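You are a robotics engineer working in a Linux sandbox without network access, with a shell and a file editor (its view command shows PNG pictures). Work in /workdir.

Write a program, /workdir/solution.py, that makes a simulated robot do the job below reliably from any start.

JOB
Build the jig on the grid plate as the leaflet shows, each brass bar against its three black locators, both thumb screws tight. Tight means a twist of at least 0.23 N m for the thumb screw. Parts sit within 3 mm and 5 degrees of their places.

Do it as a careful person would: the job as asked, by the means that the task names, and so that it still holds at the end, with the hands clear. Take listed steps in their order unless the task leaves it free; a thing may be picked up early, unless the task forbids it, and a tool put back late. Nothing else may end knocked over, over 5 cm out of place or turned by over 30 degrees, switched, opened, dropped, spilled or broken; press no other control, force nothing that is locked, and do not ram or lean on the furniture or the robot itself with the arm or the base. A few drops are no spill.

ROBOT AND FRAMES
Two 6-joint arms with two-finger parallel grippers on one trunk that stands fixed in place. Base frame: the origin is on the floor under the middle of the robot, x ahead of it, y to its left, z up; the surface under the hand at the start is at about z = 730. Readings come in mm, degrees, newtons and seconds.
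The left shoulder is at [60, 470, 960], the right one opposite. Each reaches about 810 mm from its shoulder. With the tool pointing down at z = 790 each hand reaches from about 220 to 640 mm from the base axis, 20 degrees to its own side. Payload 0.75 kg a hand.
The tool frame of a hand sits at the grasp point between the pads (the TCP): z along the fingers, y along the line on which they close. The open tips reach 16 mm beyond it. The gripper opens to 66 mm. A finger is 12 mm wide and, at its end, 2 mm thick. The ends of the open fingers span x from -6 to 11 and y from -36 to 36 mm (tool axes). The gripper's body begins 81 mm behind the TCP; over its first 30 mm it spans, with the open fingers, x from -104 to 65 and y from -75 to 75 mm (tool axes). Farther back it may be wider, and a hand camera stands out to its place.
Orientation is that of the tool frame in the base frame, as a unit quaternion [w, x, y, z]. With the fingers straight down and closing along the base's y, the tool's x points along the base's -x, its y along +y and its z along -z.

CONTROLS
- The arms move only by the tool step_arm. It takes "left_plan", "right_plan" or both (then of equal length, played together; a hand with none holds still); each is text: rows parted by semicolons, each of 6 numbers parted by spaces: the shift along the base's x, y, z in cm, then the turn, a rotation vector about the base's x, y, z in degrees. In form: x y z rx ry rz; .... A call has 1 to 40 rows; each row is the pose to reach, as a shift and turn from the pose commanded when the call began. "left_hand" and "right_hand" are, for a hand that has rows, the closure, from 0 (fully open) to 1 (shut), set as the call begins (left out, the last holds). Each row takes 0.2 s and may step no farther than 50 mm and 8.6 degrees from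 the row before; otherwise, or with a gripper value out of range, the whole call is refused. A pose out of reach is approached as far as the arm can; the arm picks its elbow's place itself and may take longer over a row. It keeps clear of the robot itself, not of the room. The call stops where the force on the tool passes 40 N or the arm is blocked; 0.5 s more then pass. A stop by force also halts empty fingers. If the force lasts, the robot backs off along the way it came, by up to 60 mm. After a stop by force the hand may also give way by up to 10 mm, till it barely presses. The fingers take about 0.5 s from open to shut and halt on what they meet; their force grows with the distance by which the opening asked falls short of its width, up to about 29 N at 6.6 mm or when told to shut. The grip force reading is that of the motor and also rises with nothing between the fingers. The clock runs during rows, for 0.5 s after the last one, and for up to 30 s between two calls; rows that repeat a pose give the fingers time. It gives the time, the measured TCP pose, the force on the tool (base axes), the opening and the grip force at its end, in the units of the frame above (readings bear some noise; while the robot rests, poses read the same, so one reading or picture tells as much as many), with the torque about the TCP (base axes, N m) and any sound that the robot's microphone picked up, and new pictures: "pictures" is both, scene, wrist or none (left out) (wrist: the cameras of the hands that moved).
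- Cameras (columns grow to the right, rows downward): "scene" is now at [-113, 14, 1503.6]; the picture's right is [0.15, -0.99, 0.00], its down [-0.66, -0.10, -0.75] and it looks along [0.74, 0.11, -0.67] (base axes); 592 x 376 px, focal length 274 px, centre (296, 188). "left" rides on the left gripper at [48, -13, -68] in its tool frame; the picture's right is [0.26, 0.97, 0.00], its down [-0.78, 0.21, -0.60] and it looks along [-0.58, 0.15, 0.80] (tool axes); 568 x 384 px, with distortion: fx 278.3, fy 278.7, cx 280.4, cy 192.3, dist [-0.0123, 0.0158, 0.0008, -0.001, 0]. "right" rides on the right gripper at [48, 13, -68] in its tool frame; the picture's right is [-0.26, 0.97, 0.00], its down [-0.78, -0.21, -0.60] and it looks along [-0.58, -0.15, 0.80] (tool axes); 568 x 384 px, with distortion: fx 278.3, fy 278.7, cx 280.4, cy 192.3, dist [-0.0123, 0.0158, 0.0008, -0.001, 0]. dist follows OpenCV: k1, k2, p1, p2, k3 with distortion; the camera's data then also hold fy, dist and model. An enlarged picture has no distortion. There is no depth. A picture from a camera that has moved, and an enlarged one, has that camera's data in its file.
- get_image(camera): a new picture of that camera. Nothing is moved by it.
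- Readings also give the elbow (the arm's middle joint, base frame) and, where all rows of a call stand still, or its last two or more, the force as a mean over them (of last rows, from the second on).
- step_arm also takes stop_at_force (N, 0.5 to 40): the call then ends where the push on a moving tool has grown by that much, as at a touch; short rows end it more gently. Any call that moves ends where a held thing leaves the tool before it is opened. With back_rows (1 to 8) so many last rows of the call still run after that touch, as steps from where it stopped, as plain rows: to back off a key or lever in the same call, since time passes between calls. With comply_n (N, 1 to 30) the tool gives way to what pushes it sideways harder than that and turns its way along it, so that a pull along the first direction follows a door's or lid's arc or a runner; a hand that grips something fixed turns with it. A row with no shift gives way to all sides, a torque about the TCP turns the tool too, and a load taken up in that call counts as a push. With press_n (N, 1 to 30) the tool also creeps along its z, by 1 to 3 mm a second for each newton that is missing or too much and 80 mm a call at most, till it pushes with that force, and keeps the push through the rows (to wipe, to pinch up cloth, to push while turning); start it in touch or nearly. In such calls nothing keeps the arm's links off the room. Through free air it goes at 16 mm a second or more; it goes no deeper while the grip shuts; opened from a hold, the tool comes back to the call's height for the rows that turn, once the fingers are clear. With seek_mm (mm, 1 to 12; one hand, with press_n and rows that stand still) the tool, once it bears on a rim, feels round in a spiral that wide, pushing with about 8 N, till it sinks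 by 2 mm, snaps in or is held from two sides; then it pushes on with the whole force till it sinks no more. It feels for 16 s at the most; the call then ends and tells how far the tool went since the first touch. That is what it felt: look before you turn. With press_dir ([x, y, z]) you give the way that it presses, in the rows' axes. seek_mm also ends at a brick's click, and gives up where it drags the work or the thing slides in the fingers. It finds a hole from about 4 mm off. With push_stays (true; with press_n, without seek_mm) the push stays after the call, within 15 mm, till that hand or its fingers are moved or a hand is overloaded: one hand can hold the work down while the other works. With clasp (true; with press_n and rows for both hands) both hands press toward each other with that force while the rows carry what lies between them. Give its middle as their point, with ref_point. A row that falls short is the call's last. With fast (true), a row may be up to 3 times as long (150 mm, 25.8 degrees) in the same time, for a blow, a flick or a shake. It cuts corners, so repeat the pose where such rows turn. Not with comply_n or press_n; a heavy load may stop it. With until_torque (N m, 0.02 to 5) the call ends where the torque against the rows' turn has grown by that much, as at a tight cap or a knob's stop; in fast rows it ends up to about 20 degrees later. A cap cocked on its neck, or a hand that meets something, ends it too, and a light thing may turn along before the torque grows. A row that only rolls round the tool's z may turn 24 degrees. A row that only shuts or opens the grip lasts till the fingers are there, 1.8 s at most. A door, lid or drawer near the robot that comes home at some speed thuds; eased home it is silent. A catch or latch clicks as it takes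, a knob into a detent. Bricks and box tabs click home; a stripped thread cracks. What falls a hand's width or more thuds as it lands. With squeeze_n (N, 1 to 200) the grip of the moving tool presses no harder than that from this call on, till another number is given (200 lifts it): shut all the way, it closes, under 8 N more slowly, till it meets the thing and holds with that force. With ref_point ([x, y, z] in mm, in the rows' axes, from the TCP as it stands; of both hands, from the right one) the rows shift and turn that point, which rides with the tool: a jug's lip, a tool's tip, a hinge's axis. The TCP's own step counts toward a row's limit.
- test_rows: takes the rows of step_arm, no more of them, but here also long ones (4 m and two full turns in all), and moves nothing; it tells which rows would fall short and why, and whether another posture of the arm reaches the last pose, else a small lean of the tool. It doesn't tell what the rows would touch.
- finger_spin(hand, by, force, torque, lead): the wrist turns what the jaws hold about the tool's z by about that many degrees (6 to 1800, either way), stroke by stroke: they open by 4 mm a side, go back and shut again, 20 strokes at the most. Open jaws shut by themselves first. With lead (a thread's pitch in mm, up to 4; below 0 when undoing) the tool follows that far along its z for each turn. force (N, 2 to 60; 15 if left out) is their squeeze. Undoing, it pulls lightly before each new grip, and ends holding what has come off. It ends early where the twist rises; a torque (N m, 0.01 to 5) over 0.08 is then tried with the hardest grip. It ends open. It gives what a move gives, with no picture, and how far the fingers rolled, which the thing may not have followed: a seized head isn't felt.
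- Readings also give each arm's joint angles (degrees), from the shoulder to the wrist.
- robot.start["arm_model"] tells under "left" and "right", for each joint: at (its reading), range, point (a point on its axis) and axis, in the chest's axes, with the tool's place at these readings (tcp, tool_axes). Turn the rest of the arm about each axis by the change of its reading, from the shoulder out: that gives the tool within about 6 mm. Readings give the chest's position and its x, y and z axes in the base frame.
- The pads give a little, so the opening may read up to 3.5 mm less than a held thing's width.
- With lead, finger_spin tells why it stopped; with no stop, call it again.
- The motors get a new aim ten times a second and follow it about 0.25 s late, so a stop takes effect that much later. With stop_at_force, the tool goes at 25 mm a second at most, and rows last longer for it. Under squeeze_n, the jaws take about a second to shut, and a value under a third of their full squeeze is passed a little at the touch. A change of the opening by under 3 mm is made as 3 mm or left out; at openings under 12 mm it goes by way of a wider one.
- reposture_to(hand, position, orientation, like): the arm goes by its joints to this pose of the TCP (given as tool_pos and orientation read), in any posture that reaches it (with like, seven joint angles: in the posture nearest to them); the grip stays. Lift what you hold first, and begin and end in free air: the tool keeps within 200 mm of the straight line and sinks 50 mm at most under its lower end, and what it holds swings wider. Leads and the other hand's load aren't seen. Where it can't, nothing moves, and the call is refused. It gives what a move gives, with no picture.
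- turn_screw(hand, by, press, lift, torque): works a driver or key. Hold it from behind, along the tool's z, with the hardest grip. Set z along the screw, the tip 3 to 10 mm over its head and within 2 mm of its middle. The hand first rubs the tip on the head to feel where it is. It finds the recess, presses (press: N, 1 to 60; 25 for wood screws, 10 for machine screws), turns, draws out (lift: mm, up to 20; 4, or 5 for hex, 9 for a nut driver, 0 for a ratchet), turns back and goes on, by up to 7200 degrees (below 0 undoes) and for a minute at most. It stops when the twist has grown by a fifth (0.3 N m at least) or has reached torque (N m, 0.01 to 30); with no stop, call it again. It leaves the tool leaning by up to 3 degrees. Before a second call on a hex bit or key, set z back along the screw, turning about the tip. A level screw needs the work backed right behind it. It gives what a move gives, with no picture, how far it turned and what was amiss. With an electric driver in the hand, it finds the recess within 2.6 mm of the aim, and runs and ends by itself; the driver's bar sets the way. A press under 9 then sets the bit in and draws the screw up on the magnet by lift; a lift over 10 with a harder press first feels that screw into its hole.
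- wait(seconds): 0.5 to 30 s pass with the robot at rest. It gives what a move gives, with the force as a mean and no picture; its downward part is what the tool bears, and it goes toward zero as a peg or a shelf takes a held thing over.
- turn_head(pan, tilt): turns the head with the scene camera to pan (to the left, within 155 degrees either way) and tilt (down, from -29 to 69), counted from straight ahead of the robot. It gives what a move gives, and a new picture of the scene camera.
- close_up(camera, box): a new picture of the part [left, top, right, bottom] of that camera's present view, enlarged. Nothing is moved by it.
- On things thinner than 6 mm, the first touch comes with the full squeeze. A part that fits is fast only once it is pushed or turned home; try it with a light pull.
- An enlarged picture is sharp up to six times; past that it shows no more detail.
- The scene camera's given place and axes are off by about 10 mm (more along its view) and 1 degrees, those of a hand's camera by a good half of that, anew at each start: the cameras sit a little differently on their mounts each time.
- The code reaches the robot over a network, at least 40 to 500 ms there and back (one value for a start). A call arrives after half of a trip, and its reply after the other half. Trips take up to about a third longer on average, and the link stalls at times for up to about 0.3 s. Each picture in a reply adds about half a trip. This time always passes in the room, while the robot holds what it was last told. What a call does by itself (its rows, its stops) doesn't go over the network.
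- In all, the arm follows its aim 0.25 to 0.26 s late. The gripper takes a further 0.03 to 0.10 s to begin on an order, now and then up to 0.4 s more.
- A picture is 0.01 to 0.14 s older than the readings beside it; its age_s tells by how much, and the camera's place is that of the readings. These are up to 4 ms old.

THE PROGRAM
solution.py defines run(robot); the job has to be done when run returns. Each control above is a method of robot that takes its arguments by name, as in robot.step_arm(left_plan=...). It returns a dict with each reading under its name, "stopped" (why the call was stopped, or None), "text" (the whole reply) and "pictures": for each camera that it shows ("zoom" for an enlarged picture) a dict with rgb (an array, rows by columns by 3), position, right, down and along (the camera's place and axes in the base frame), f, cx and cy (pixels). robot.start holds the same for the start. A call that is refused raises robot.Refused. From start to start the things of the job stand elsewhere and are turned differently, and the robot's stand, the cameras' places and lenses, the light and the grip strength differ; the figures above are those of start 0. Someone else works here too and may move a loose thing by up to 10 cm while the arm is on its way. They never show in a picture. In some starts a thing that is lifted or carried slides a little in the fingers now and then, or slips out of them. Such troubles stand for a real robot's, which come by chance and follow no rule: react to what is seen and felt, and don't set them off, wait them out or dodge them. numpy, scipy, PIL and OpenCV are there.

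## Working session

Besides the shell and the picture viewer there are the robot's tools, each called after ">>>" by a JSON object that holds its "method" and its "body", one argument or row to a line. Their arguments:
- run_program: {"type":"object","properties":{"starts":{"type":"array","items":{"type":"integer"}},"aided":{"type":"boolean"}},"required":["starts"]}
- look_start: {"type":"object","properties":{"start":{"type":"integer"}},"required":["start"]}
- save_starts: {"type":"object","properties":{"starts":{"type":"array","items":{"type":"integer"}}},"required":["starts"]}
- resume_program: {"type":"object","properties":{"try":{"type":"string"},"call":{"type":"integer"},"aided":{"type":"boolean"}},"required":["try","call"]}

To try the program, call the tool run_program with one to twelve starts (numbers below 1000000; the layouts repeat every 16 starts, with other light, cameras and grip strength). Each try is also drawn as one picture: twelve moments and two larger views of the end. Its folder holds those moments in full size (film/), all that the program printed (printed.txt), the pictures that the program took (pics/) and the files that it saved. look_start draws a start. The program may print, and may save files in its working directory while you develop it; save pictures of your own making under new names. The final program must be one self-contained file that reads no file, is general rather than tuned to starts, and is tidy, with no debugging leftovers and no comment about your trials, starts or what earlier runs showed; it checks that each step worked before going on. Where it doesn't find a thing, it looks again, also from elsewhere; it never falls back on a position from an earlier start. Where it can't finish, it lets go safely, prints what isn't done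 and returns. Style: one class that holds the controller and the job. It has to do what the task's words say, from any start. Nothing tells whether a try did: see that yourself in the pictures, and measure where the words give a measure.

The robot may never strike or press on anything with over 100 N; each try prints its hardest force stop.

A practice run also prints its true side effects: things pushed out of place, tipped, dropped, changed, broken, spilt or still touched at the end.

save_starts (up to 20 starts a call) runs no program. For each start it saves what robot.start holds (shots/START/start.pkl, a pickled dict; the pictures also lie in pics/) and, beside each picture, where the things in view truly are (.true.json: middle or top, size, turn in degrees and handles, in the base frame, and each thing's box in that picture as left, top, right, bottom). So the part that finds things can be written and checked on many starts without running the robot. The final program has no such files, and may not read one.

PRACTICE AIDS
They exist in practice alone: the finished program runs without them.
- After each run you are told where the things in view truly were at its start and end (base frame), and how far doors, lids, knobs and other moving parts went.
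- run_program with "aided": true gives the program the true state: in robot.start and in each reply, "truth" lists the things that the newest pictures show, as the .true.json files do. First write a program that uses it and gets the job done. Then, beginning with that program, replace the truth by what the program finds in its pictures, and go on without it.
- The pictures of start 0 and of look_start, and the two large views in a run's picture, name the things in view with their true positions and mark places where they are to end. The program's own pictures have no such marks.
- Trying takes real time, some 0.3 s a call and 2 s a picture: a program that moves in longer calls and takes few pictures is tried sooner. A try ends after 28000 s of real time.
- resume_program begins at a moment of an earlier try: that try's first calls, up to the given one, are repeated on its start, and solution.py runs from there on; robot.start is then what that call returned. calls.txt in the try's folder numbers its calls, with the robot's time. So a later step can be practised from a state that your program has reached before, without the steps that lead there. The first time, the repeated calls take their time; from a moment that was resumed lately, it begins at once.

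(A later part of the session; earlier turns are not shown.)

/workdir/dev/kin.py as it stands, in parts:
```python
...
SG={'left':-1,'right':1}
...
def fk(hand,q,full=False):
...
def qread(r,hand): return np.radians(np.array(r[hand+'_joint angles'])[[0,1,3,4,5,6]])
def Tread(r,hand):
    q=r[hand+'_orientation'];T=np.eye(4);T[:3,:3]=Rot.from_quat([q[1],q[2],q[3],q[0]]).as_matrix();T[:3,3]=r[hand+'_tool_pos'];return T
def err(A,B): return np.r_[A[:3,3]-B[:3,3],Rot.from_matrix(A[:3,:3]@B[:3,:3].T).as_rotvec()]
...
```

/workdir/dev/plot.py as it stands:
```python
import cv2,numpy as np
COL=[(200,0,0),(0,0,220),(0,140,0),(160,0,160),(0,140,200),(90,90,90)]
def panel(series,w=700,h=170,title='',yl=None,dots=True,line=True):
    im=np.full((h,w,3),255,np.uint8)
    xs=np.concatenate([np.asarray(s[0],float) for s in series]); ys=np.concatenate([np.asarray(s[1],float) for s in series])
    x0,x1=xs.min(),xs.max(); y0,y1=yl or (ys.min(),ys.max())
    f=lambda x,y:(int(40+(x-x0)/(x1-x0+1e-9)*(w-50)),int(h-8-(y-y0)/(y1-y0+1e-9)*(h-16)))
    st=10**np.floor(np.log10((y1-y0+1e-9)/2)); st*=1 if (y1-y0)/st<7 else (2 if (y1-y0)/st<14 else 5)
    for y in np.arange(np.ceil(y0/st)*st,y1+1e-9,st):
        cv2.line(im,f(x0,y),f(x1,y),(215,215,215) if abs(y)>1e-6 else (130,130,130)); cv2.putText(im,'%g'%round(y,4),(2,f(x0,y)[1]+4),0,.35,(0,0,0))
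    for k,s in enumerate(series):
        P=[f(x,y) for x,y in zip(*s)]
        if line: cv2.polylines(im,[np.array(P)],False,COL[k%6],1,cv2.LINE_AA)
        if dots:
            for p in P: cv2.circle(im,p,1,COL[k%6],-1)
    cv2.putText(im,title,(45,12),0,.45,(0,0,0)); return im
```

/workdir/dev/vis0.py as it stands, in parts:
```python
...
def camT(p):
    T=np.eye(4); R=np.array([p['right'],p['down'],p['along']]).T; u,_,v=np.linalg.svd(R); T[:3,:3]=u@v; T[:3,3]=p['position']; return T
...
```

View /workdir/pics/m0.png

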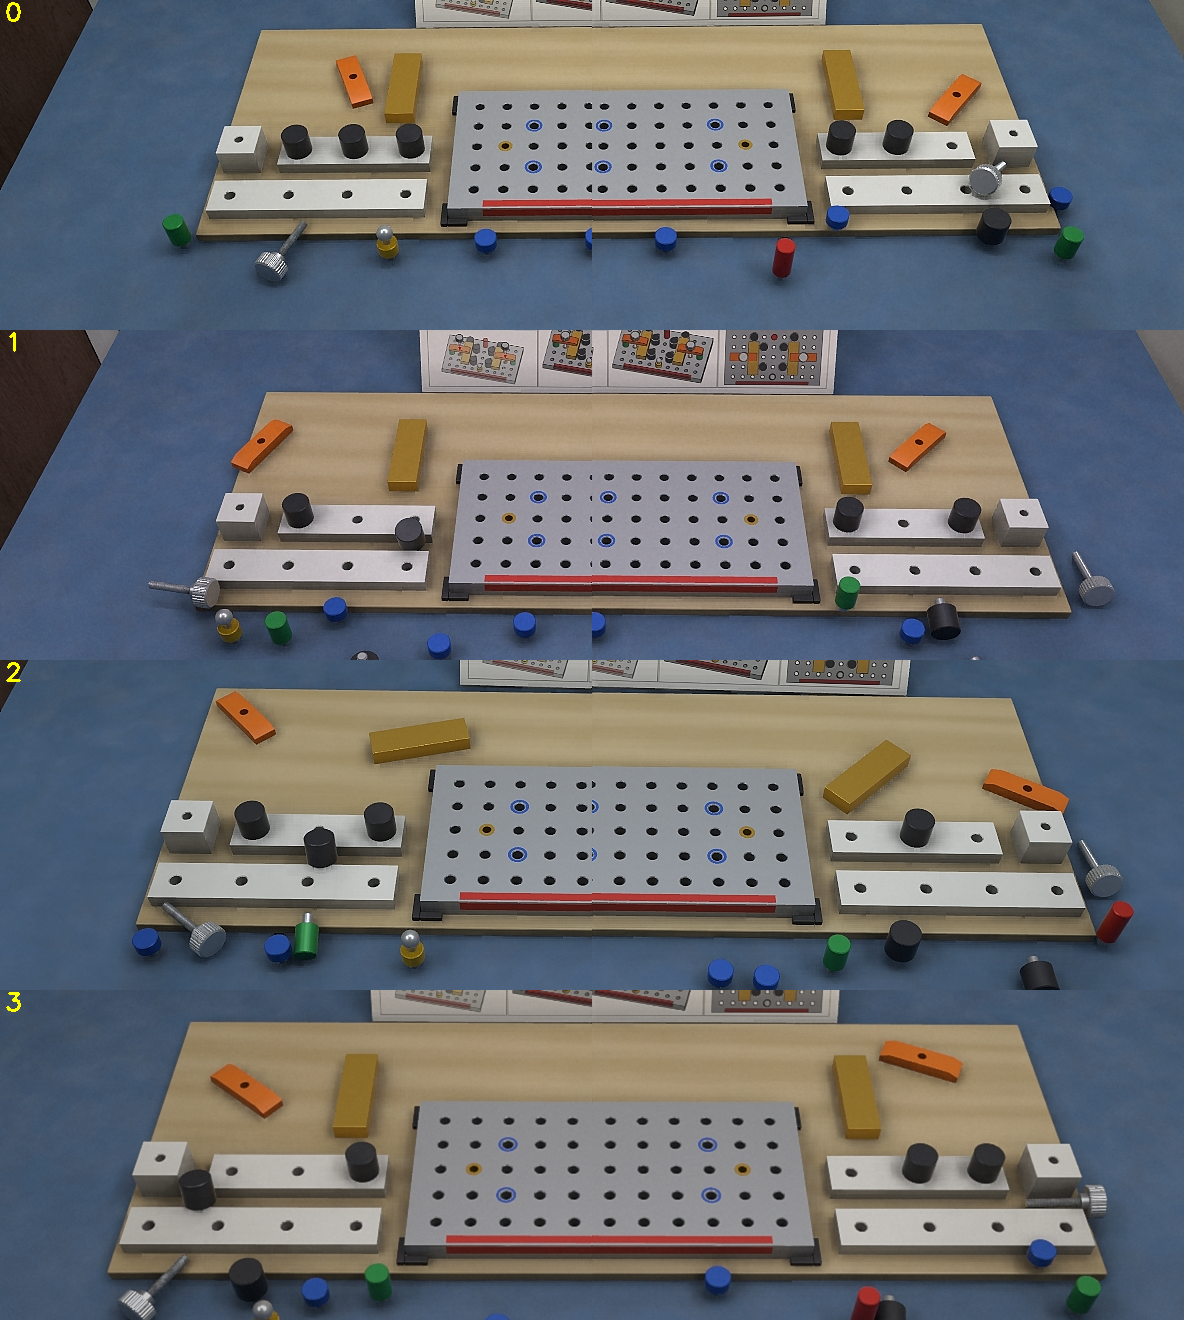

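View /workdir/start0/pics/000_scene.png

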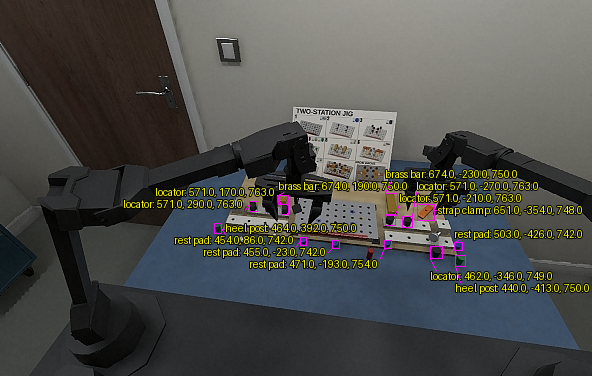

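```bash
cd /workdir; cat dev/fr2.py | head -40; ls -la runs/012_start5 runs/012_start5/* | head -70; cat runs/012_start5/calls.txt | head -10; cat shots/5/pics/*scene.true.json | head -c 3000
```

```text
from kin import *
from plot import *
import pickle
def qest(r,h):
    q=qread(r,h); J=jac(h,q); e=err(Tread(r,h),fk(h,q))
    W=np.r_[[1/.12]*3,[1/.001]*3]; A=np.vstack([J*W[:,None],np.eye(6)/.0007]); b=np.r_[e*W,np.zeros(6)]
    return q+np.linalg.lstsq(A,b,rcond=None)[0]
if __name__=='__main__':
  rows=[]
  for j in range(6):
    ser=[]
    for s,h in ((3,'left'),(3,'right'),(12,'left')):
        log=pickle.load(open(f'/workdir/runs/011_start{s}/out.pkl','rb'))
        ser.append((range(len(log)),[np.degrees(l[1][h]-qest(l[2],h))[j] for l in log]))
    rows.append(panel(ser,w=1400,h=170,title=f'joint {j} cmd-q'))
  cv2.imwrite('/workdir/pics/a.png',np.vstack(rows))
-rw-r--r-- 1 agent agent     1540 Jan  1  1970 runs/012_start5/calls.txt
-rw-r--r-- 1 agent agent  1224341 Jan  1  1970 runs/012_start5/film.png
-rw-r--r-- 1 agent agent 23708789 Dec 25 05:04 runs/012_start5/out.pkl
-rw-r--r-- 1 agent agent        0 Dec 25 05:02 runs/012_start5/printed.txt
-rw-r--r-- 1 agent agent     2181 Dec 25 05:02 runs/012_start5/solution.py

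runs/012_start5:
total 24376
drwxr-xr-x  4 agent agent     4096 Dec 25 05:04 .
drwxr-xr-x 32 agent agent     4096 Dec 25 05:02 ..
-rw-r--r--  1 agent agent     1540 Jan  1  1970 calls.txt
drwxr-xr-x  2 agent agent     4096 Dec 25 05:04 film
-rw-r--r--  1 agent agent  1224341 Jan  1  1970 film.png
-rw-r--r--  1 agent agent 23708789 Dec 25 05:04 out.pkl
drwxr-xr-x  2 agent agent     4096 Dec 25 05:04 pics
-rw-r--r--  1 agent agent        0 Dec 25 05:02 printed.txt
-rw-r--r--  1 agent agent     2181 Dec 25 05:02 solution.py

runs/012_start5/film:
total 2288
drwxr-xr-x 2 agent agent   4096 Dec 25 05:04 .
drwxr-xr-x 4 agent agent   4096 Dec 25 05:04 ..
-rw-r--r-- 1 agent agent 237146 Jan  1  1970 00_0s.png
-rw-r--r-- 1 agent agent 184700 Jan  1  1970 01_5s.png
-rw-r--r-- 1 agent agent 182578 Jan  1  1970 02_17s.png
-rw-r--r-- 1 agent agent 185414 Jan  1  1970 03_24s.png
-rw-r--r-- 1 agent agent 184171 Jan  1  1970 04_30s.png
-rw-r--r-- 1 agent agent 182535 Jan  1  1970 05_35s.png
-rw-r--r-- 1 agent agent 185992 Jan  1  1970 06_46s.png
-rw-r--r-- 1 agent agent 182347 Jan  1  1970 07_52s.png
-rw-r--r-- 1 agent agent 185970 Jan  1  1970 08_57s.png
-rw-r--r-- 1 agent agent 181003 Jan  1  1970 09_62s.png
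-rw-r--r-- 1 agent agent 185031 Jan  1  1970 10_74s.png
-rw-r--r-- 1 agent agent 230408 Jan  1  1970 11_76s.png

runs/012_start5/pics:
total 11784
drwxr-xr-x 2 agent agent   4096 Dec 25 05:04 .
drwxr-xr-x 4 agent agent   4096 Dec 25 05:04 ..
-rw-r--r-- 1 agent agent    273 Jan  1  1970 000_left.json
-rw-r--r-- 1 agent agent 361780 Jan  1  1970 000_left.png
-rw-r--r-- 1 agent agent    277 Jan  1  1970 000_right.json
-rw-r--r-- 1 agent agent 272406 Jan  1  1970 000_right.png
-rw-r--r-- 1 agent agent    197 Jan  1  1970 000_scene.json
-rw-r--r-- 1 agent agent 320326 Jan  1  1970 000_scene.png
-rw-r--r-- 1 agent agent    273 Jan  1  1970 003_left.json
-rw-r--r-- 1 agent agent 332453 Jan  1  1970 003_left.png
-rw-r--r-- 1 agent agent    275 Jan  1  1970 004_right.json
-rw-r--r-- 1 agent agent 226452 Jan  1  1970 004_right.png
-rw-r--r-- 1 agent agent    271 Jan  1  1970 007_left.json
-rw-r--r-- 1 agent agent 329560 Jan  1  1970 007_left.png
-rw-r--r-- 1 agent agent    276 Jan  1  1970 008_right.json
-rw-r--r-- 1 agent agent 225652 Jan  1  1970 008_right.png
-rw-r--r-- 1 agent agent    271 Jan  1  1970 010_left.json
-rw-r--r-- 1 agent agent 328966 Jan  1  1970 010_left.png
-rw-r--r-- 1 agent agent    276 Jan  1  1970 011_right.json
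-rw-r--r-- 1 agent agent 222874 Jan  1  1970 011_right.png
-rw-r--r-- 1 agent agent    273 Jan  1  1970 013_left.json
-rw-r--r-- 1 agent agent 333433 Jan  1  1970 013_left.png
-rw-r--r-- 1 agent agent    276 Jan  1  1970 014_right.json
-rw-r--r-- 1 agent agent 218774 Jan  1  1970 014_right.png
-rw-r--r-- 1 agent agent    273 Jan  1  1970 017_left.json
-rw-r--r-- 1 agent agent 335448 Jan  1  1970 017_left.png
-rw-r--r-- 1 agent agent    275 Jan  1  1970 018_right.json
-rw-r--r-- 1 agent agent 217669 Jan  1  1970 018_right.png
-rw-r--r-- 1 agent agent    275 Jan  1  1970 022_left.json
-rw-r--r-- 1 agent agent 366383 Jan  1  1970 022_left.png
-rw-r--r-- 1 agent agent    196 Jan  1  1970 023_zoom.json
-rw-r--r-- 1 agent agent 333799 Jan  1  1970 023_zoom.png
-rw-r--r-- 1 agent agent    272 Jan  1  1970 028_left.json
1 2.2 s step_arm
2 3.6 s step_arm
3 3.7 s get_image
4 3.8 s get_image
5 5.5 s step_arm
6 5.6 s get_image
7 5.7 s get_image
8 7.3 s step_arm
9 7.4 s get_image
10 7.5 s get_image
{"time_s": 0.0, "things": [{"name": "rest pad", "centre": [459.0, 170.0, 756.0], "size": [22.0, 22.0, 24.0], "yaw": -90.0, "tilt": 0, "foot_top_z": [744.0, 768.0], "box": [240, 237, 247, 244]}, {"name": "rest pad", "centre": [384.0, 54.0, 742.0], "size": [22.0, 22.0, 24.0], "yaw": 177.0, "tilt": 0, "foot_top_z": [730.0, 754.0], "box": [273, 256, 280, 264]}, {"name": "locator", "centre": [521.0, 170.0, 763.0], "size": [28.0, 28.0, 38.0], "yaw": -90.0, "tilt": 0, "foot_top_z": [744.0, 782.0], "box": [241, 221, 249, 231]}, {"name": "locator", "centre": [489.0, 230.0, 763.0], "size": [28.0, 28.0, 38.0], "yaw": 127.0, "tilt": 0, "foot_top_z": [744.0, 782.0], "box": [223, 228, 232, 239]}, {"name": "locator", "centre": [521.0, 290.0, 763.0], "size": [28.0, 28.0, 38.0], "yaw": -90.0, "tilt": 0, "foot_top_z":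 [744.0, 782.0], "box": [208, 222, 217, 233]}, {"name": "heel post", "centre": [394.0, 284.0, 750.0], "size": [20.0, 20.0, 40.0], "yaw": 91.0, "tilt": 0, "foot_top_z": [730.0, 770.0], "box": [203, 254, 211, 264]}, {"name": "brass bar", "centre": [624.0, 190.0, 750.0], "size": [32.0, 100.0, 16.0], "yaw": -90.0, "tilt": 0, "foot_top_z": [742.0, 758.0], "box": [238, 200, 249, 221]}, {"name": "strap clamp", "centre": [656.0, 299.0, 748.0], "size": [80.0, 24.0, 12.0], "yaw": -108.0, "tilt": 0, "foot_top_z": [742.0, 754.0], "box": [207, 201, 228, 210]}, {"name": "rest pad", "centre": [388.0, -373.0, 742.0], "size": [22.0, 22.0, 24.0], "yaw": -60.0, "tilt": 0, "foot_top_z": [730.0, 754.0], "box": [398, 250, 405, 258]}, {"name": "rest pad", "centre": [479.0, -428.0, 742.0], "size": [22.0, 22.0, 24.0], "yaw": -86.0, "tilt": 0, "foot_top_z": [730.0, 754.0], "box": [404, 229, 412, 236]}, {"name": "locator", "centre": [521.0, -210.0, 763.0], "size": [28.0, 28.0, 38.0], "yaw": -90.0, "tilt": 0, "foot_top_z": [744.0, 782.0], "box": [343, 217, 352, 227]}, {"name": "locator", "centre": [403.0, -249.0, 749.0], "size": [28.0, 28.0, 38.0], "yaw": -106.0, "tilt": 0, "foot_top_z": [730.0, 768.0], "box": [360, 245, 370, 256]}, {"name": "locator", "centre": [521.0, -330.0, 763.0], "size": [28.0, 28.0, 38.0], "yaw": -90.0, "tilt": 0, "foot_top_z": [744.0, 782.0], "box": [375, 216, 384, 226]}, {"name": "heel post", "centre": [375.0, -184.0, 750.0], "size": [20.0, 20.0, 40.0], "yaw": 169.0, "tilt": 0, "foot_top_z": [730.0, 770.0], "box": [344, 253, 351, 263]}, {"name": "brass bar", "centre": [624.0, -230.0, 750.0], "size": [32.0, 100.0, 16.0], "yaw": -90.0, "tilt": 0, "foot_top_z": [742.0, 758.0], "box": [346, 196, 354, 217]}, {"name": "strap clamp", "centre": [681.0, -320.0, 748.0], "size": [80.0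, 24.0, 12.0], "yaw": 31.0, "tilt": 0, "foot_top_z": [742.0, 754.0], "box": [357, 192, 374, 204]}]}
```

```bash
cd /workdir; python3 -c "
import cv2,numpy as np
ims=[cv2.imread(f'pics/m{i}.png') for i in (1,2,3)]
cv2.imwrite('pics/a.png',np.vstack(ims[:1]))
import pickle
log=pickle.load(open('runs/012_start5/out.pkl','rb'))
f=[l for l in log if l[0].startswith('finger')]
rows=[]
for h in ('left','right'):
    rows.append(np.hstack([l[3]['rgb'] for l in f if l[1]==h and l[0] in('finger0.00','finger0.60','finger1.00')]))
cv2.imwrite('pics/b.png',np.vstack(rows)[...,::-1])
"
```

```text
(no output)
```

View /workdir/pics/b.png

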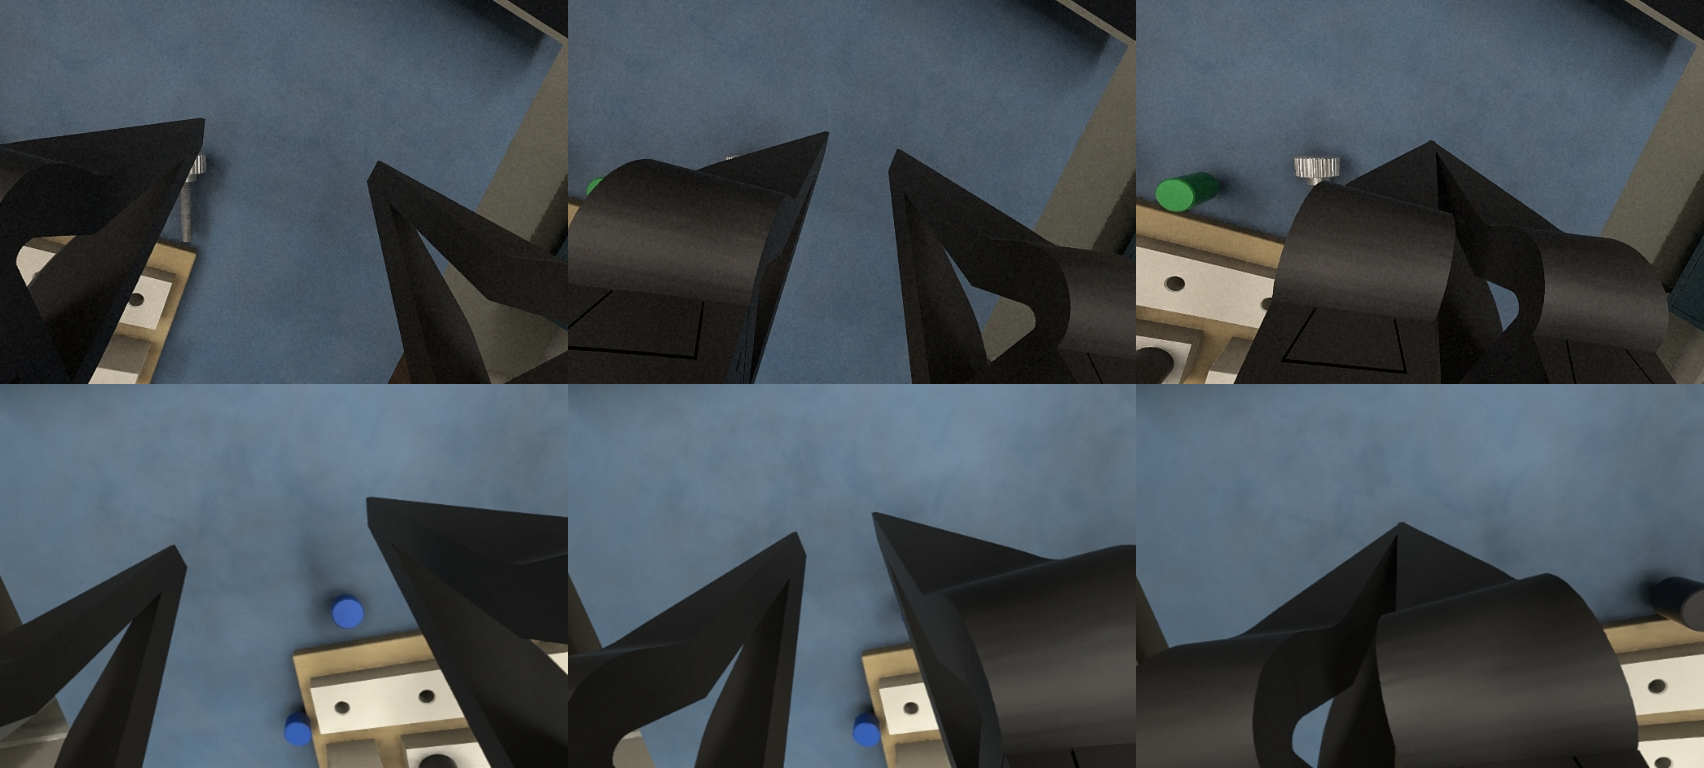

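View /workdir/pics/m1.png

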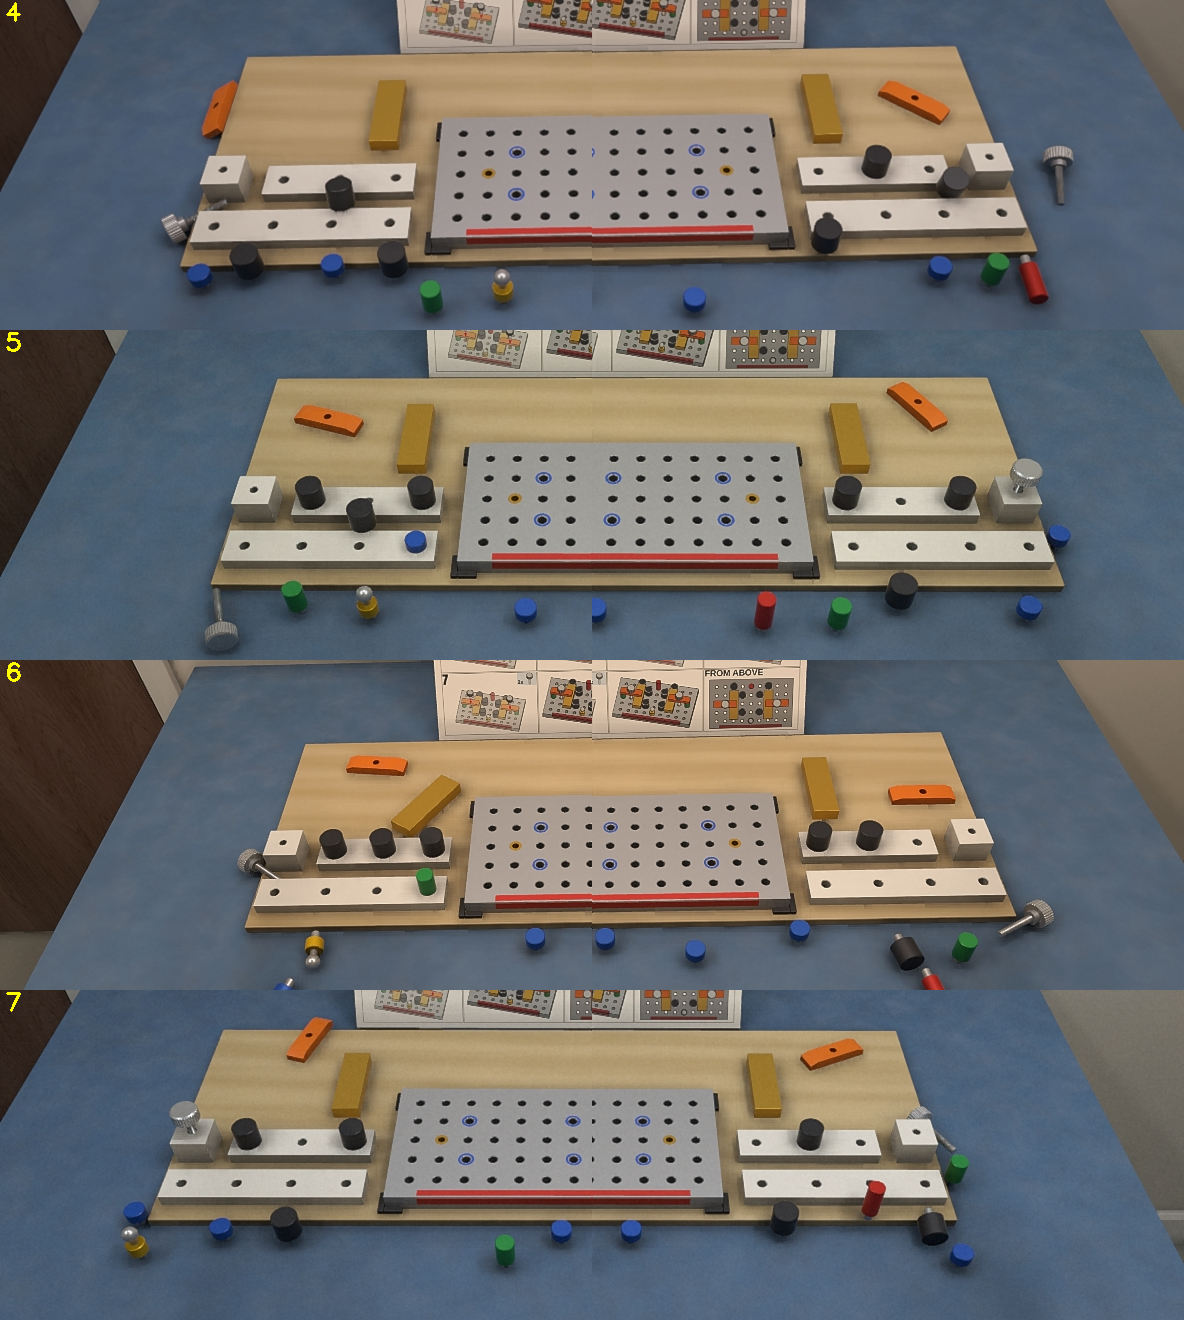

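View /workdir/pics/m2.png

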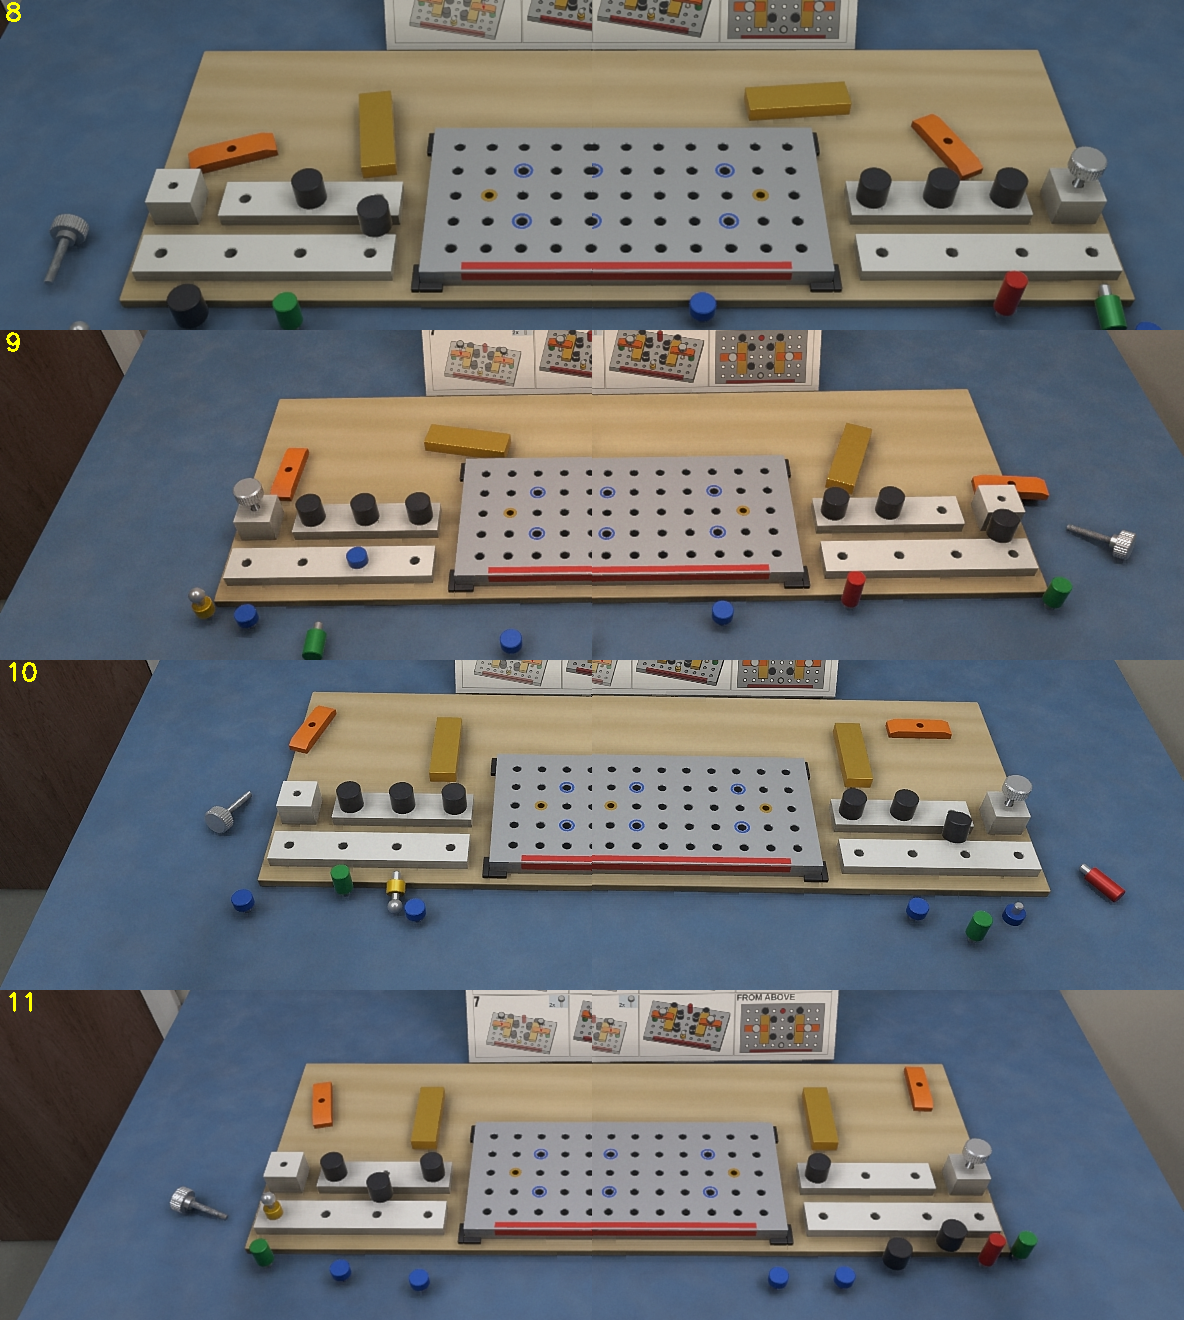

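View /workdir/pics/m3.png

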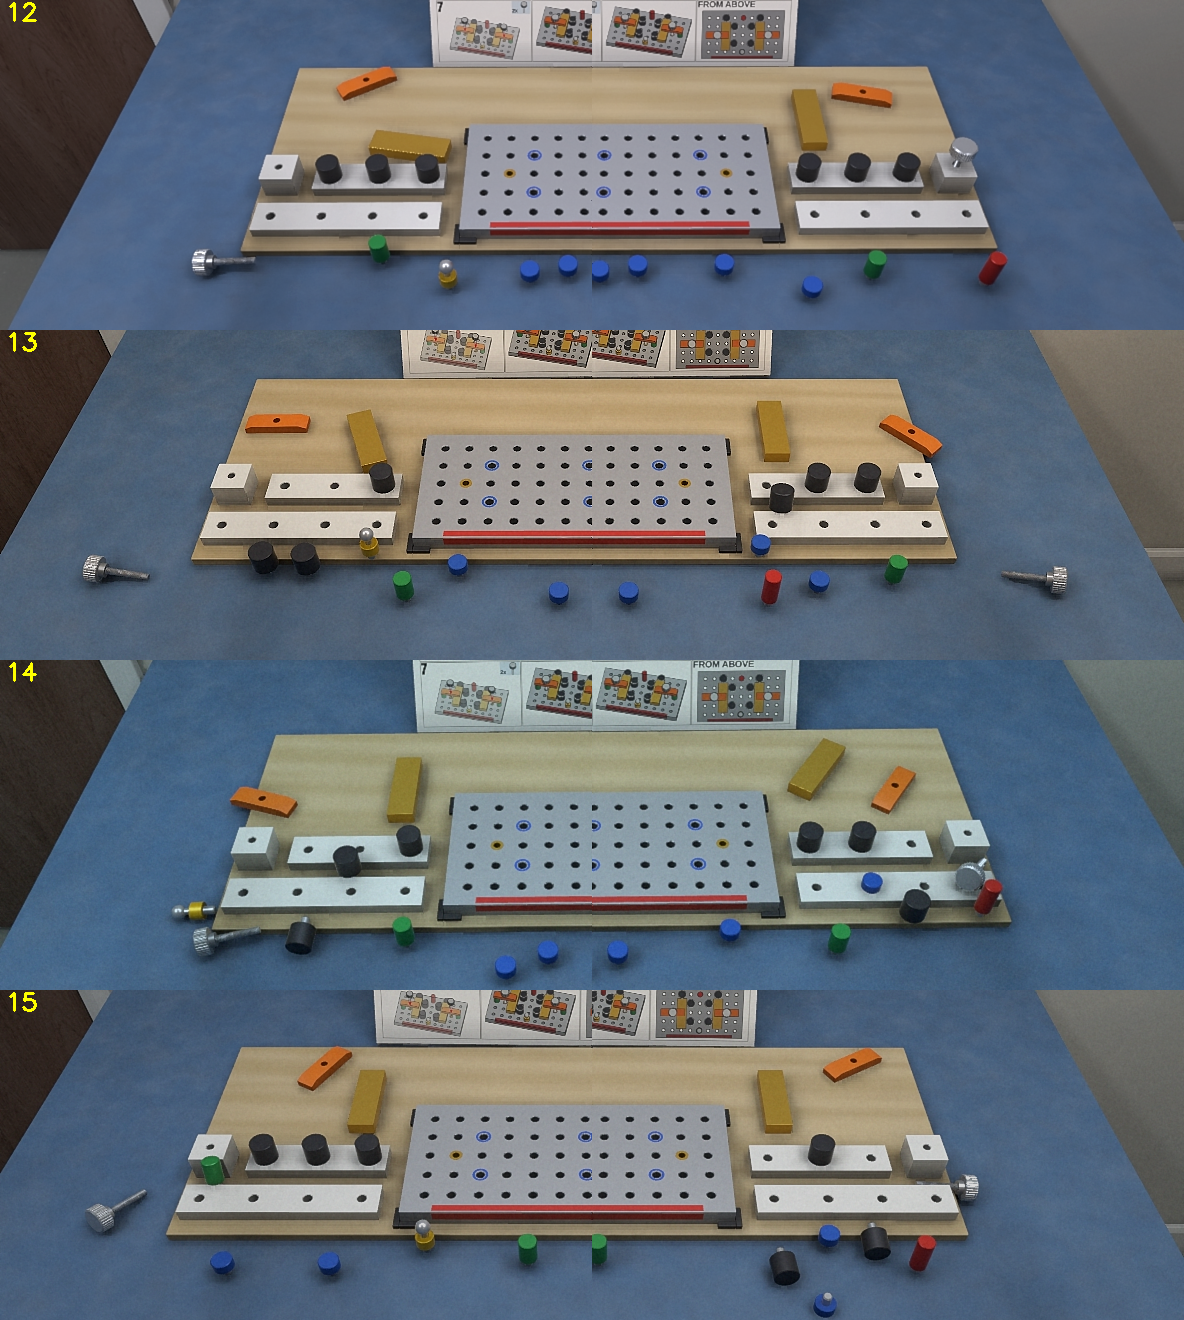

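```bash
cd /workdir/dev; cat > t1.py <<'E'
from kin import *
from vis0 import camT
import pickle
np.set_printoptions(precision=1,suppress=True,linewidth=200)
for s in range(0,16,3):
    r=pickle.load(open(f'../shots/{s}/start.pkl','rb'))
    print(s,r['chest position'],[ (np.linalg.inv(Tread(r,h))@camT(r['pictures'][h]))[:3,3] for h in SG],[err(Tread(r,h),fk(h,qread(r,h)))[:3] for h in SG], r['pictures']['scene']['position'],r['pictures']['scene']['f'])
print(r.keys()); print(r['arm_model']['left']); print({k:v for k,v in r['pictures']['left'].items() if k!='rgb'})
for s in range(16):
    L=pickle.load(open(f'../runs/00{7 if s<8 else 8}_start{s}/out.pkl','rb'))
    seen={}
    for x in L:
        for t in x['truth']: seen[(t['name'],tuple(t['centre']))]=t
    print(s,[(t['name'][:3],*map(int,t['centre'][:2]),int(t['yaw']),t['tilt']) for t in seen.values() if t['name'][:3] in('bra','str')])
print([ {k:v for k,v in list(x['pictures'].values())[0].items() if k in('f','cx','cy')} for x in L])
E
python3 t1.py
```

```text
0 [0.2, -0.2, 959.9] [array([ 48.1, -11.9, -67.3]), array([ 48.2,  13.1, -68.2])] [array([-0. ,  0.1,  0.2]), array([ 0.2, -0.3, -0.3])] [-113.    14.  1503.6] 273.7
3 [-0.0, 0.1, 959.9] [array([ 46.7, -11.7, -67.6]), array([ 47.8,  13. , -68.1])] [array([ 0.3, -0.3,  0.2]), array([ 0.1, -0.2, -0.2])] [-129.3   -0.6 1479.9] 306.6
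6 [-0.1, -0.1, 960.1] [array([ 46.3, -12.8, -64.6]), array([ 47.6,  12.1, -68.4])] [array([-0.1, -0.1,  0.2]), array([-0. , -0. , -0.4])] [-124.1  -15.3 1487.6] 227.1
9 [-0.2, -0.1, 960.0] [array([ 48.2, -11.6, -67.1]), array([ 48. ,  12.8, -68.1])] [array([ 0.1, -0.3,  0.1]), array([-0.3, -0.1,  0.4])] [-132.   -13.5 1478.5] 246.7
12 [-0.0, -0.1, 959.9] [array([ 47.9, -12.9, -67.3]), array([ 47.6,  12.2, -67.9])] [array([ 0.3,  0.3, -0. ]), array([-0.2, -0.2, -0.1])] [-118.1    9.2 1494.3] 225.2
15 [0.1, 0.0, 960.1] [array([ 46.5, -12.6, -67. ]), array([ 47.2,  13. , -68.3])] [array([0.1, 0.2, 0.1]), array([ 0.3, -0.1, -0.2])] [-130.7    9.5 1479.1] 242.6
dict_keys(['stopped', 'text', 'clock', 'left_tool_pos', 'left_orientation', 'left_contact_force', 'left_ft_torque', 'left_gripper_width', 'left_gripper_force', 'left_joint angles', 'left_elbow', 'right_tool_pos', 'right_orientation', 'right_contact_force', 'right_ft_torque', 'right_gripper_width', 'right_gripper_force', 'right_joint angles', 'right_elbow', 'chest position', 'chest axes', 'head pan, tilt', 'pictures', 'arm_model'])
{'at': [50.1, 6.58, 0.0, 81.65, -0.04, 93.01, 49.81], 'range': [[-175.0, 175.0], [-104.0, 70.0], [0.0, 0.0], [2.0, 178.0], [-175.0, 175.0], [-105.0, 126.0], [-175.0, 175.0]], 'point': [[60.0, 470.0, -48.0], [60.0, 470.0, 0.0], [60.0, 470.0, 0.0], [120.0, 398.2, 291.2], [248.2, 244.9, 297.4], [312.3, 168.2, 300.5], [311.0, 170.0, 195.8]], 'axis': [[0.0, 0.0, -1.0], [0.7672, 0.6415, 0.0], [0.0, 0.0, 0.0], [0.7672, 0.6415, 0.0], [-0.6412, 0.7668, -0.031], [0.7671, 0.6415, 0.0007], [0.0133, -0.017, 0.9998]], 'slides': [False, False, False, False, False, False, False], 'tcp': [309.8, 171.6, 100.8], 'tool_axes': [[-0.9999, 0.0041, 0.0126], [0.0043, 0.9998, 0.017], [-0.0125, 0.017, -0.9998]]}
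{'position': array([ 264. ,  158. , 1128.3]), 'right': array([-0.3,  1. ,  0. ]), 'down': array([0.8, 0.2, 0.6]), 'along': array([ 0.6,  0.2, -0.8]), 'f': 278.3, 'cx': 280.4, 'cy': 192.3, 'fy': 278.7, 'dist': array([-0.,  0.,  0., -0.,  0.]), 'model': 'radial', 'age_s': 0.017}
0 [('bra', 674, 190, -90, 0), ('str', 689, 250, 22, 0), ('bra', 674, -230, -90, 0), ('str', 651, -354, 140, 0)]
1 [('bra', 624, 190, -90, 0), ('str', 640, 360, -26, 0), ('bra', 624, -230, -90, 0), ('str', 645, -311, -44, 0)]
2 [('bra', 651, 147, 14, 0), ('str', 687, 336, -137, 0), ('bra', 607, -239, -136, 0), ('str', 589, -396, 59, 0)]
3 [('bra', 624, 190, -90, 0), ('str', 633, 300, -129, 0), ('bra', 624, -230, -90, 0), ('str', 677, -304, 66, 0)]
4 [('bra', 624, 190, -90, 0), ('str', 648, 392, 0, 31), ('bra', 624, -230, -90, 0), ('str', 634, -341, 50, 0)]
5 [('bra', 624, 190, -90, 0), ('str', 656, 299, -108, 0), ('bra', 624, -230, -90, 0), ('str', 681, -320, 31, 0)]
6 [('bra', 602, 189, -124, 0), ('str', 683, 267, -96, 0), ('bra', 624, -230, -90, 0), ('str', 609, -359, -90, 0)]
7 [('bra', 674, 240, -90, 0), ('str', 763, 309, -17, 0), ('bra', 674, -180, -90, 0), ('str', 735, -275, 114, 0)]
8 [('bra', 609, 182, -82, 0), ('str', 585, 316, 110, 0), ('bra', 653, -158, -175, 0), ('str', 594, -294, 25, 0)]
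9 [('bra', 644, 127, -12, 0), ('str', 599, 335, -4, 0), ('bra', 610, -244, -112, 0), ('str', 561, -419, -95, 0)]
10 [('bra', 674, 140, -90, 0), ('str', 710, 313, -17, 0), ('bra', 674, -280, -90, 0), ('str', 726, -375, 90, 0)]
11 [('bra', 624, 190, -90, 0), ('str', 651, 336, 12, 0), ('bra', 624, -230, -90, 0), ('str', 684, -372, 177, 0)]
12 [('bra', 575, 200, 170, 0), ('str', 700, 276, 122, 0), ('bra', 624, -230, -90, 0), ('str', 673, -311, 76, 0)]
13 [('bra', 655, 254, 110, 0), ('str', 690, 377, 91, 0), ('bra', 674, -180, -90, 0), ('str', 668, -359, -137, 0)]
14 [('bra', 624, 190, -90, 0), ('str', 607, 364, 72, 0), ('bra', 654, -242, 55, 0), ('str', 619, -333, 144, 0)]
15 [('bra', 674, 240, -90, 0), ('str', 740, 306, -29, 0), ('bra', 674, -180, -90, 0), ('str', 747, -292, 121, 0)]
[{'f': 242.6, 'cx': 296.0, 'cy': 188.0}, {'f': 960.2, 'cx': 280.2, 'cy': 486.8}, {'f': 844.6, 'cx': 560.6, 'cy': 167.1}, {'f': 844.6, 'cx': 38.4, 'cy': 167.1}]
```

```bash
cd /workdir; cat runs/008_start9/solution.py; cat runs/011_start3/solution.py; python3 -c "
import pickle,cv2,numpy as np
ims=[]
for s in (0,6,8,13):
    L=pickle.load(open(f'runs/00{7 if s<8 else 8}_start{s}/out.pkl','rb')); ims.append(L[0]['pictures']['scene']['rgb'])
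cv2.imwrite('pics/a.png',np.vstack([np.hstack(ims[:2]),np.hstack(ims[2:])])[...,::-1])
print(L[0]['text'][:1500])
"
```

```text
import numpy as np, pickle
def run(robot):
    s=robot.start
    L=np.array(s['left_tool_pos']); R=np.array(s['right_tool_pos'])
    def plan(d,n,rv=np.zeros(3)): return ';'.join('%.2f %.2f %.2f %.2f %.2f %.2f'%(tuple(d*(i+1)/n/10)+tuple(rv*(i+1)/n)) for i in range(n))
    r = robot.step_arm(left_plan=plan(np.array([250,560,1050])-L,14), right_plan=plan(np.array([250,-560,1050])-R,14))
    r = robot.turn_head(pan=0, tilt=48)
    out=[r]
    out.append(robot.close_up(camera='scene', box=[230,65,370,160]))
    out.append(robot.close_up(camera='scene', box=[140,140,300,248]))
    out.append(robot.close_up(camera='scene', box=[290,140,450,248]))
    pickle.dump(out,open('out.pkl','wb'))
import sys; sys.path.insert(0,'/workdir/dev')
from kin import *
import pickle, time
def run(robot):
    s=robot.start
    log=[]; cq={}
    def quat(T):
        q=Rot.from_matrix(T[:3,:3]).as_quat(); return [float(v) for v in (q[3],q[0],q[1],q[2])]
    def go(Q,n=None,hold=0,**kw):
        if n is None: n=int(max(np.degrees(np.abs(Q[h]-cq[h]).max()) for h in Q)/3)+1
        for h in Q:
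            T0=fk(h,cq[h]); rows=[]
            for i in list(range(n))+[n-1]*hold:
                d=err(fk(h,cq[h]+(Q[h]-cq[h])*(i+1)/n),T0); rows.append('%.4f %.4f %.4f %.4f %.4f %.4f'%(tuple(d[:3]/10)+tuple(np.degrees(d[3:]))))
            kw[h+'_plan']=';'.join(rows); cq[h]=Q[h].copy()
        r=robot.step_arm(**kw); r.pop('truth',None)
        log.append(('move',dict(cq),r,n)); 
        if r['stopped'] or 'reach' in r['text']: print(r['text'])
    def wait(t):
        r=robot.wait(seconds=t); r.pop('truth',None); log.append(('wait',dict(cq),r,t))
    for h in SG:
        T=pose([350,-SG[h]*300,950],SG[h]*20,20)
        r=robot.reposture_to(hand=h,position=[float(v) for v in T[:3,3]],orientation=quat(T))
        cq[h]=ik(h,T,qread(r,h)); print(np.degrees(cq[h]-qread(r,h)).round(2))
    wait(1)
    rng=np.random.default_rng(int(abs(s['left_tool_pos'][0]*10)))
    for k,(x,y,tilt) in enumerate([(400,250,40),(560,110,35),(350,330,0)]):
        Q0={h:ik(h,pose([x,-SG[h]*y,880],SG[h]*np.degrees(np.arctan2(470-y,x-60)),tilt),cq[h]) for h in SG}
        go(Q0); wait(0.5); wait(1); wait(2)
        sg=rng.choice([-1,1],6)
        for v in (.3,.6,.9,1.2,1.5,1.8,2.1,2.4,2.1,1.8,1.5,1.2,.9,.6,.3,0,-.3,-.6,-.9,-1.2):
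            go({h:Q0[h]+np.radians(v*sg*[.7,1,1,1,1,1]) for h in SG},1)
        wait(1); wait(2)
        for i in range(14):
            go({h:Q0[h]+np.radians(rng.uniform(-1,1,6)*[1,1.5,2,2,2,2]) for h in SG},3)
            if i%3==0: wait(1)
    pickle.dump(log,open('out.pkl','wb'))
clock: 4.6
left_tool_pos: [249.7, 556.0, 1050.7]
left_orientation: [-0.01, 0.002, 1.0, -0.005]
left_contact_force: [1.3, -1.1, -3.3]
left_ft_torque: [0.06, -0.02, 0.13]
left_gripper_width: 65.9
left_gripper_force: 0.1
left_joint angles: [-24.4, -27.8, 0.0, 118.3, 0.1, 90.8, -24.7]
left_elbow: [-19.0, 434.1, 1252.9]
right_tool_pos: [247.6, -555.6, 1055.7]
right_orientation: [-0.005, -0.001, 1.0, 0.005]
right_contact_force: [-4.1, 4.1, -4.7]
right_ft_torque: [-0.01, -0.09, -0.12]
right_gripper_width: 65.9
right_gripper_force: 0.1
right_joint angles: [-24.8, -28.5, 0.0, 117.9, 0.3, 91.5, -25.0]
right_elbow: [-22.8, -432.2, 1252.1]
chest position: [-0.1, -0.1, 960.1]
chest axes: [[1.0, 0.0, 0.0], [0.0, 1.0, 0.0], [0.0, 0.0, 1.0]]
head pan, tilt: [0.0, 48.0]
```

View /workdir/pics/a.png

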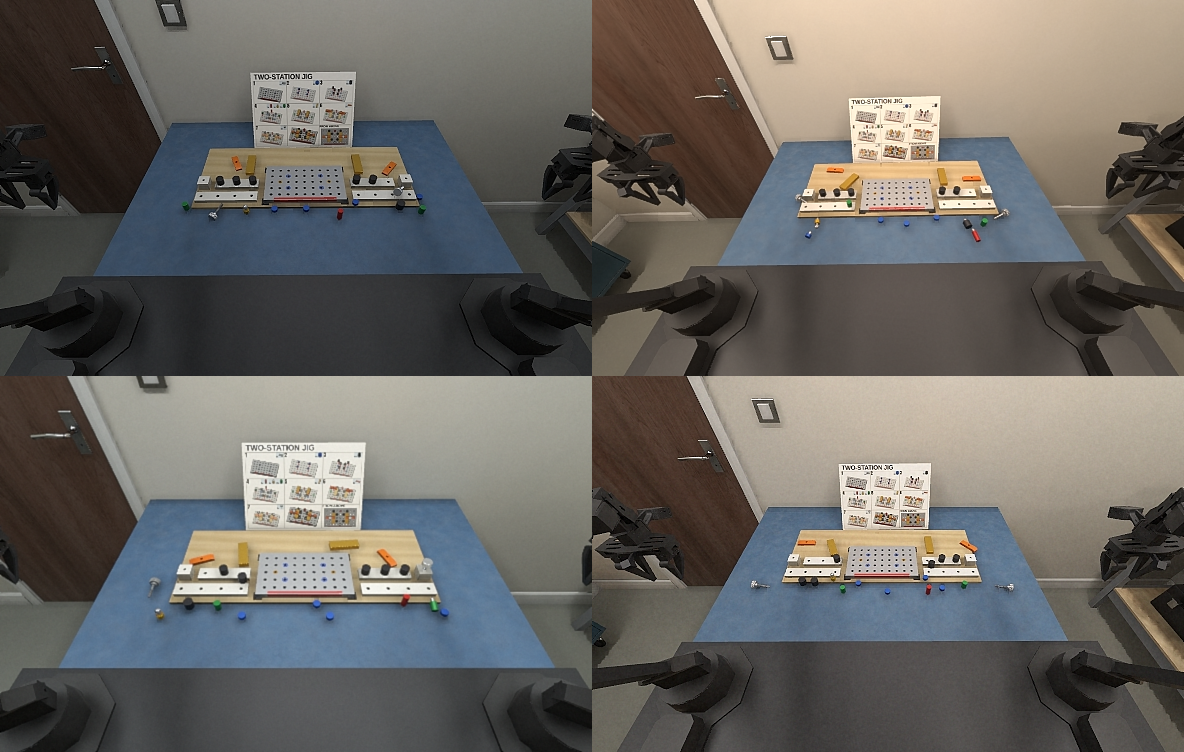

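```bash
cd /workdir; python3 -c "
import pickle,cv2,numpy as np
log=pickle.load(open('runs/012_start5/out.pkl','rb'))
D={l[0]:l[3]['rgb'] for l in log}
ims=[D[k][:380,:560] for k in ('hole','hole_z','loc_z','screw2_z','ball_z','pad_z')]
cv2.imwrite('pics/a.png',np.vstack([np.hstack(ims[:3]),np.hstack(ims[3:])])[...,::-1])
print([ (l[3]['rgb'].shape,l[3]['f'],l[3]['cx'],l[3]['cy']) for l in log if l[0]=='hole_z'])
print([(l[0],[t['name'] for t in l[4]] if l[4] else None) for l in log if l[0].startswith('screw')][:2])
"
```

```text
[((383, 568, 3), 681.0, 272.2, 471.5)]
[('screw', ['rest pad', 'rest pad', 'locator', 'locator', 'locator', 'heel post', 'brass bar', 'strap clamp', 'rest pad', 'rest pad', 'locator', 'locator', 'locator', 'heel post', 'brass bar', 'strap clamp']), ('screw_z', ['rest pad', 'rest pad', 'locator', 'locator', 'locator', 'heel post', 'brass bar', 'strap clamp', 'rest pad', 'rest pad', 'locator', 'locator', 'locator', 'heel post', 'brass bar', 'strap clamp'])]
```

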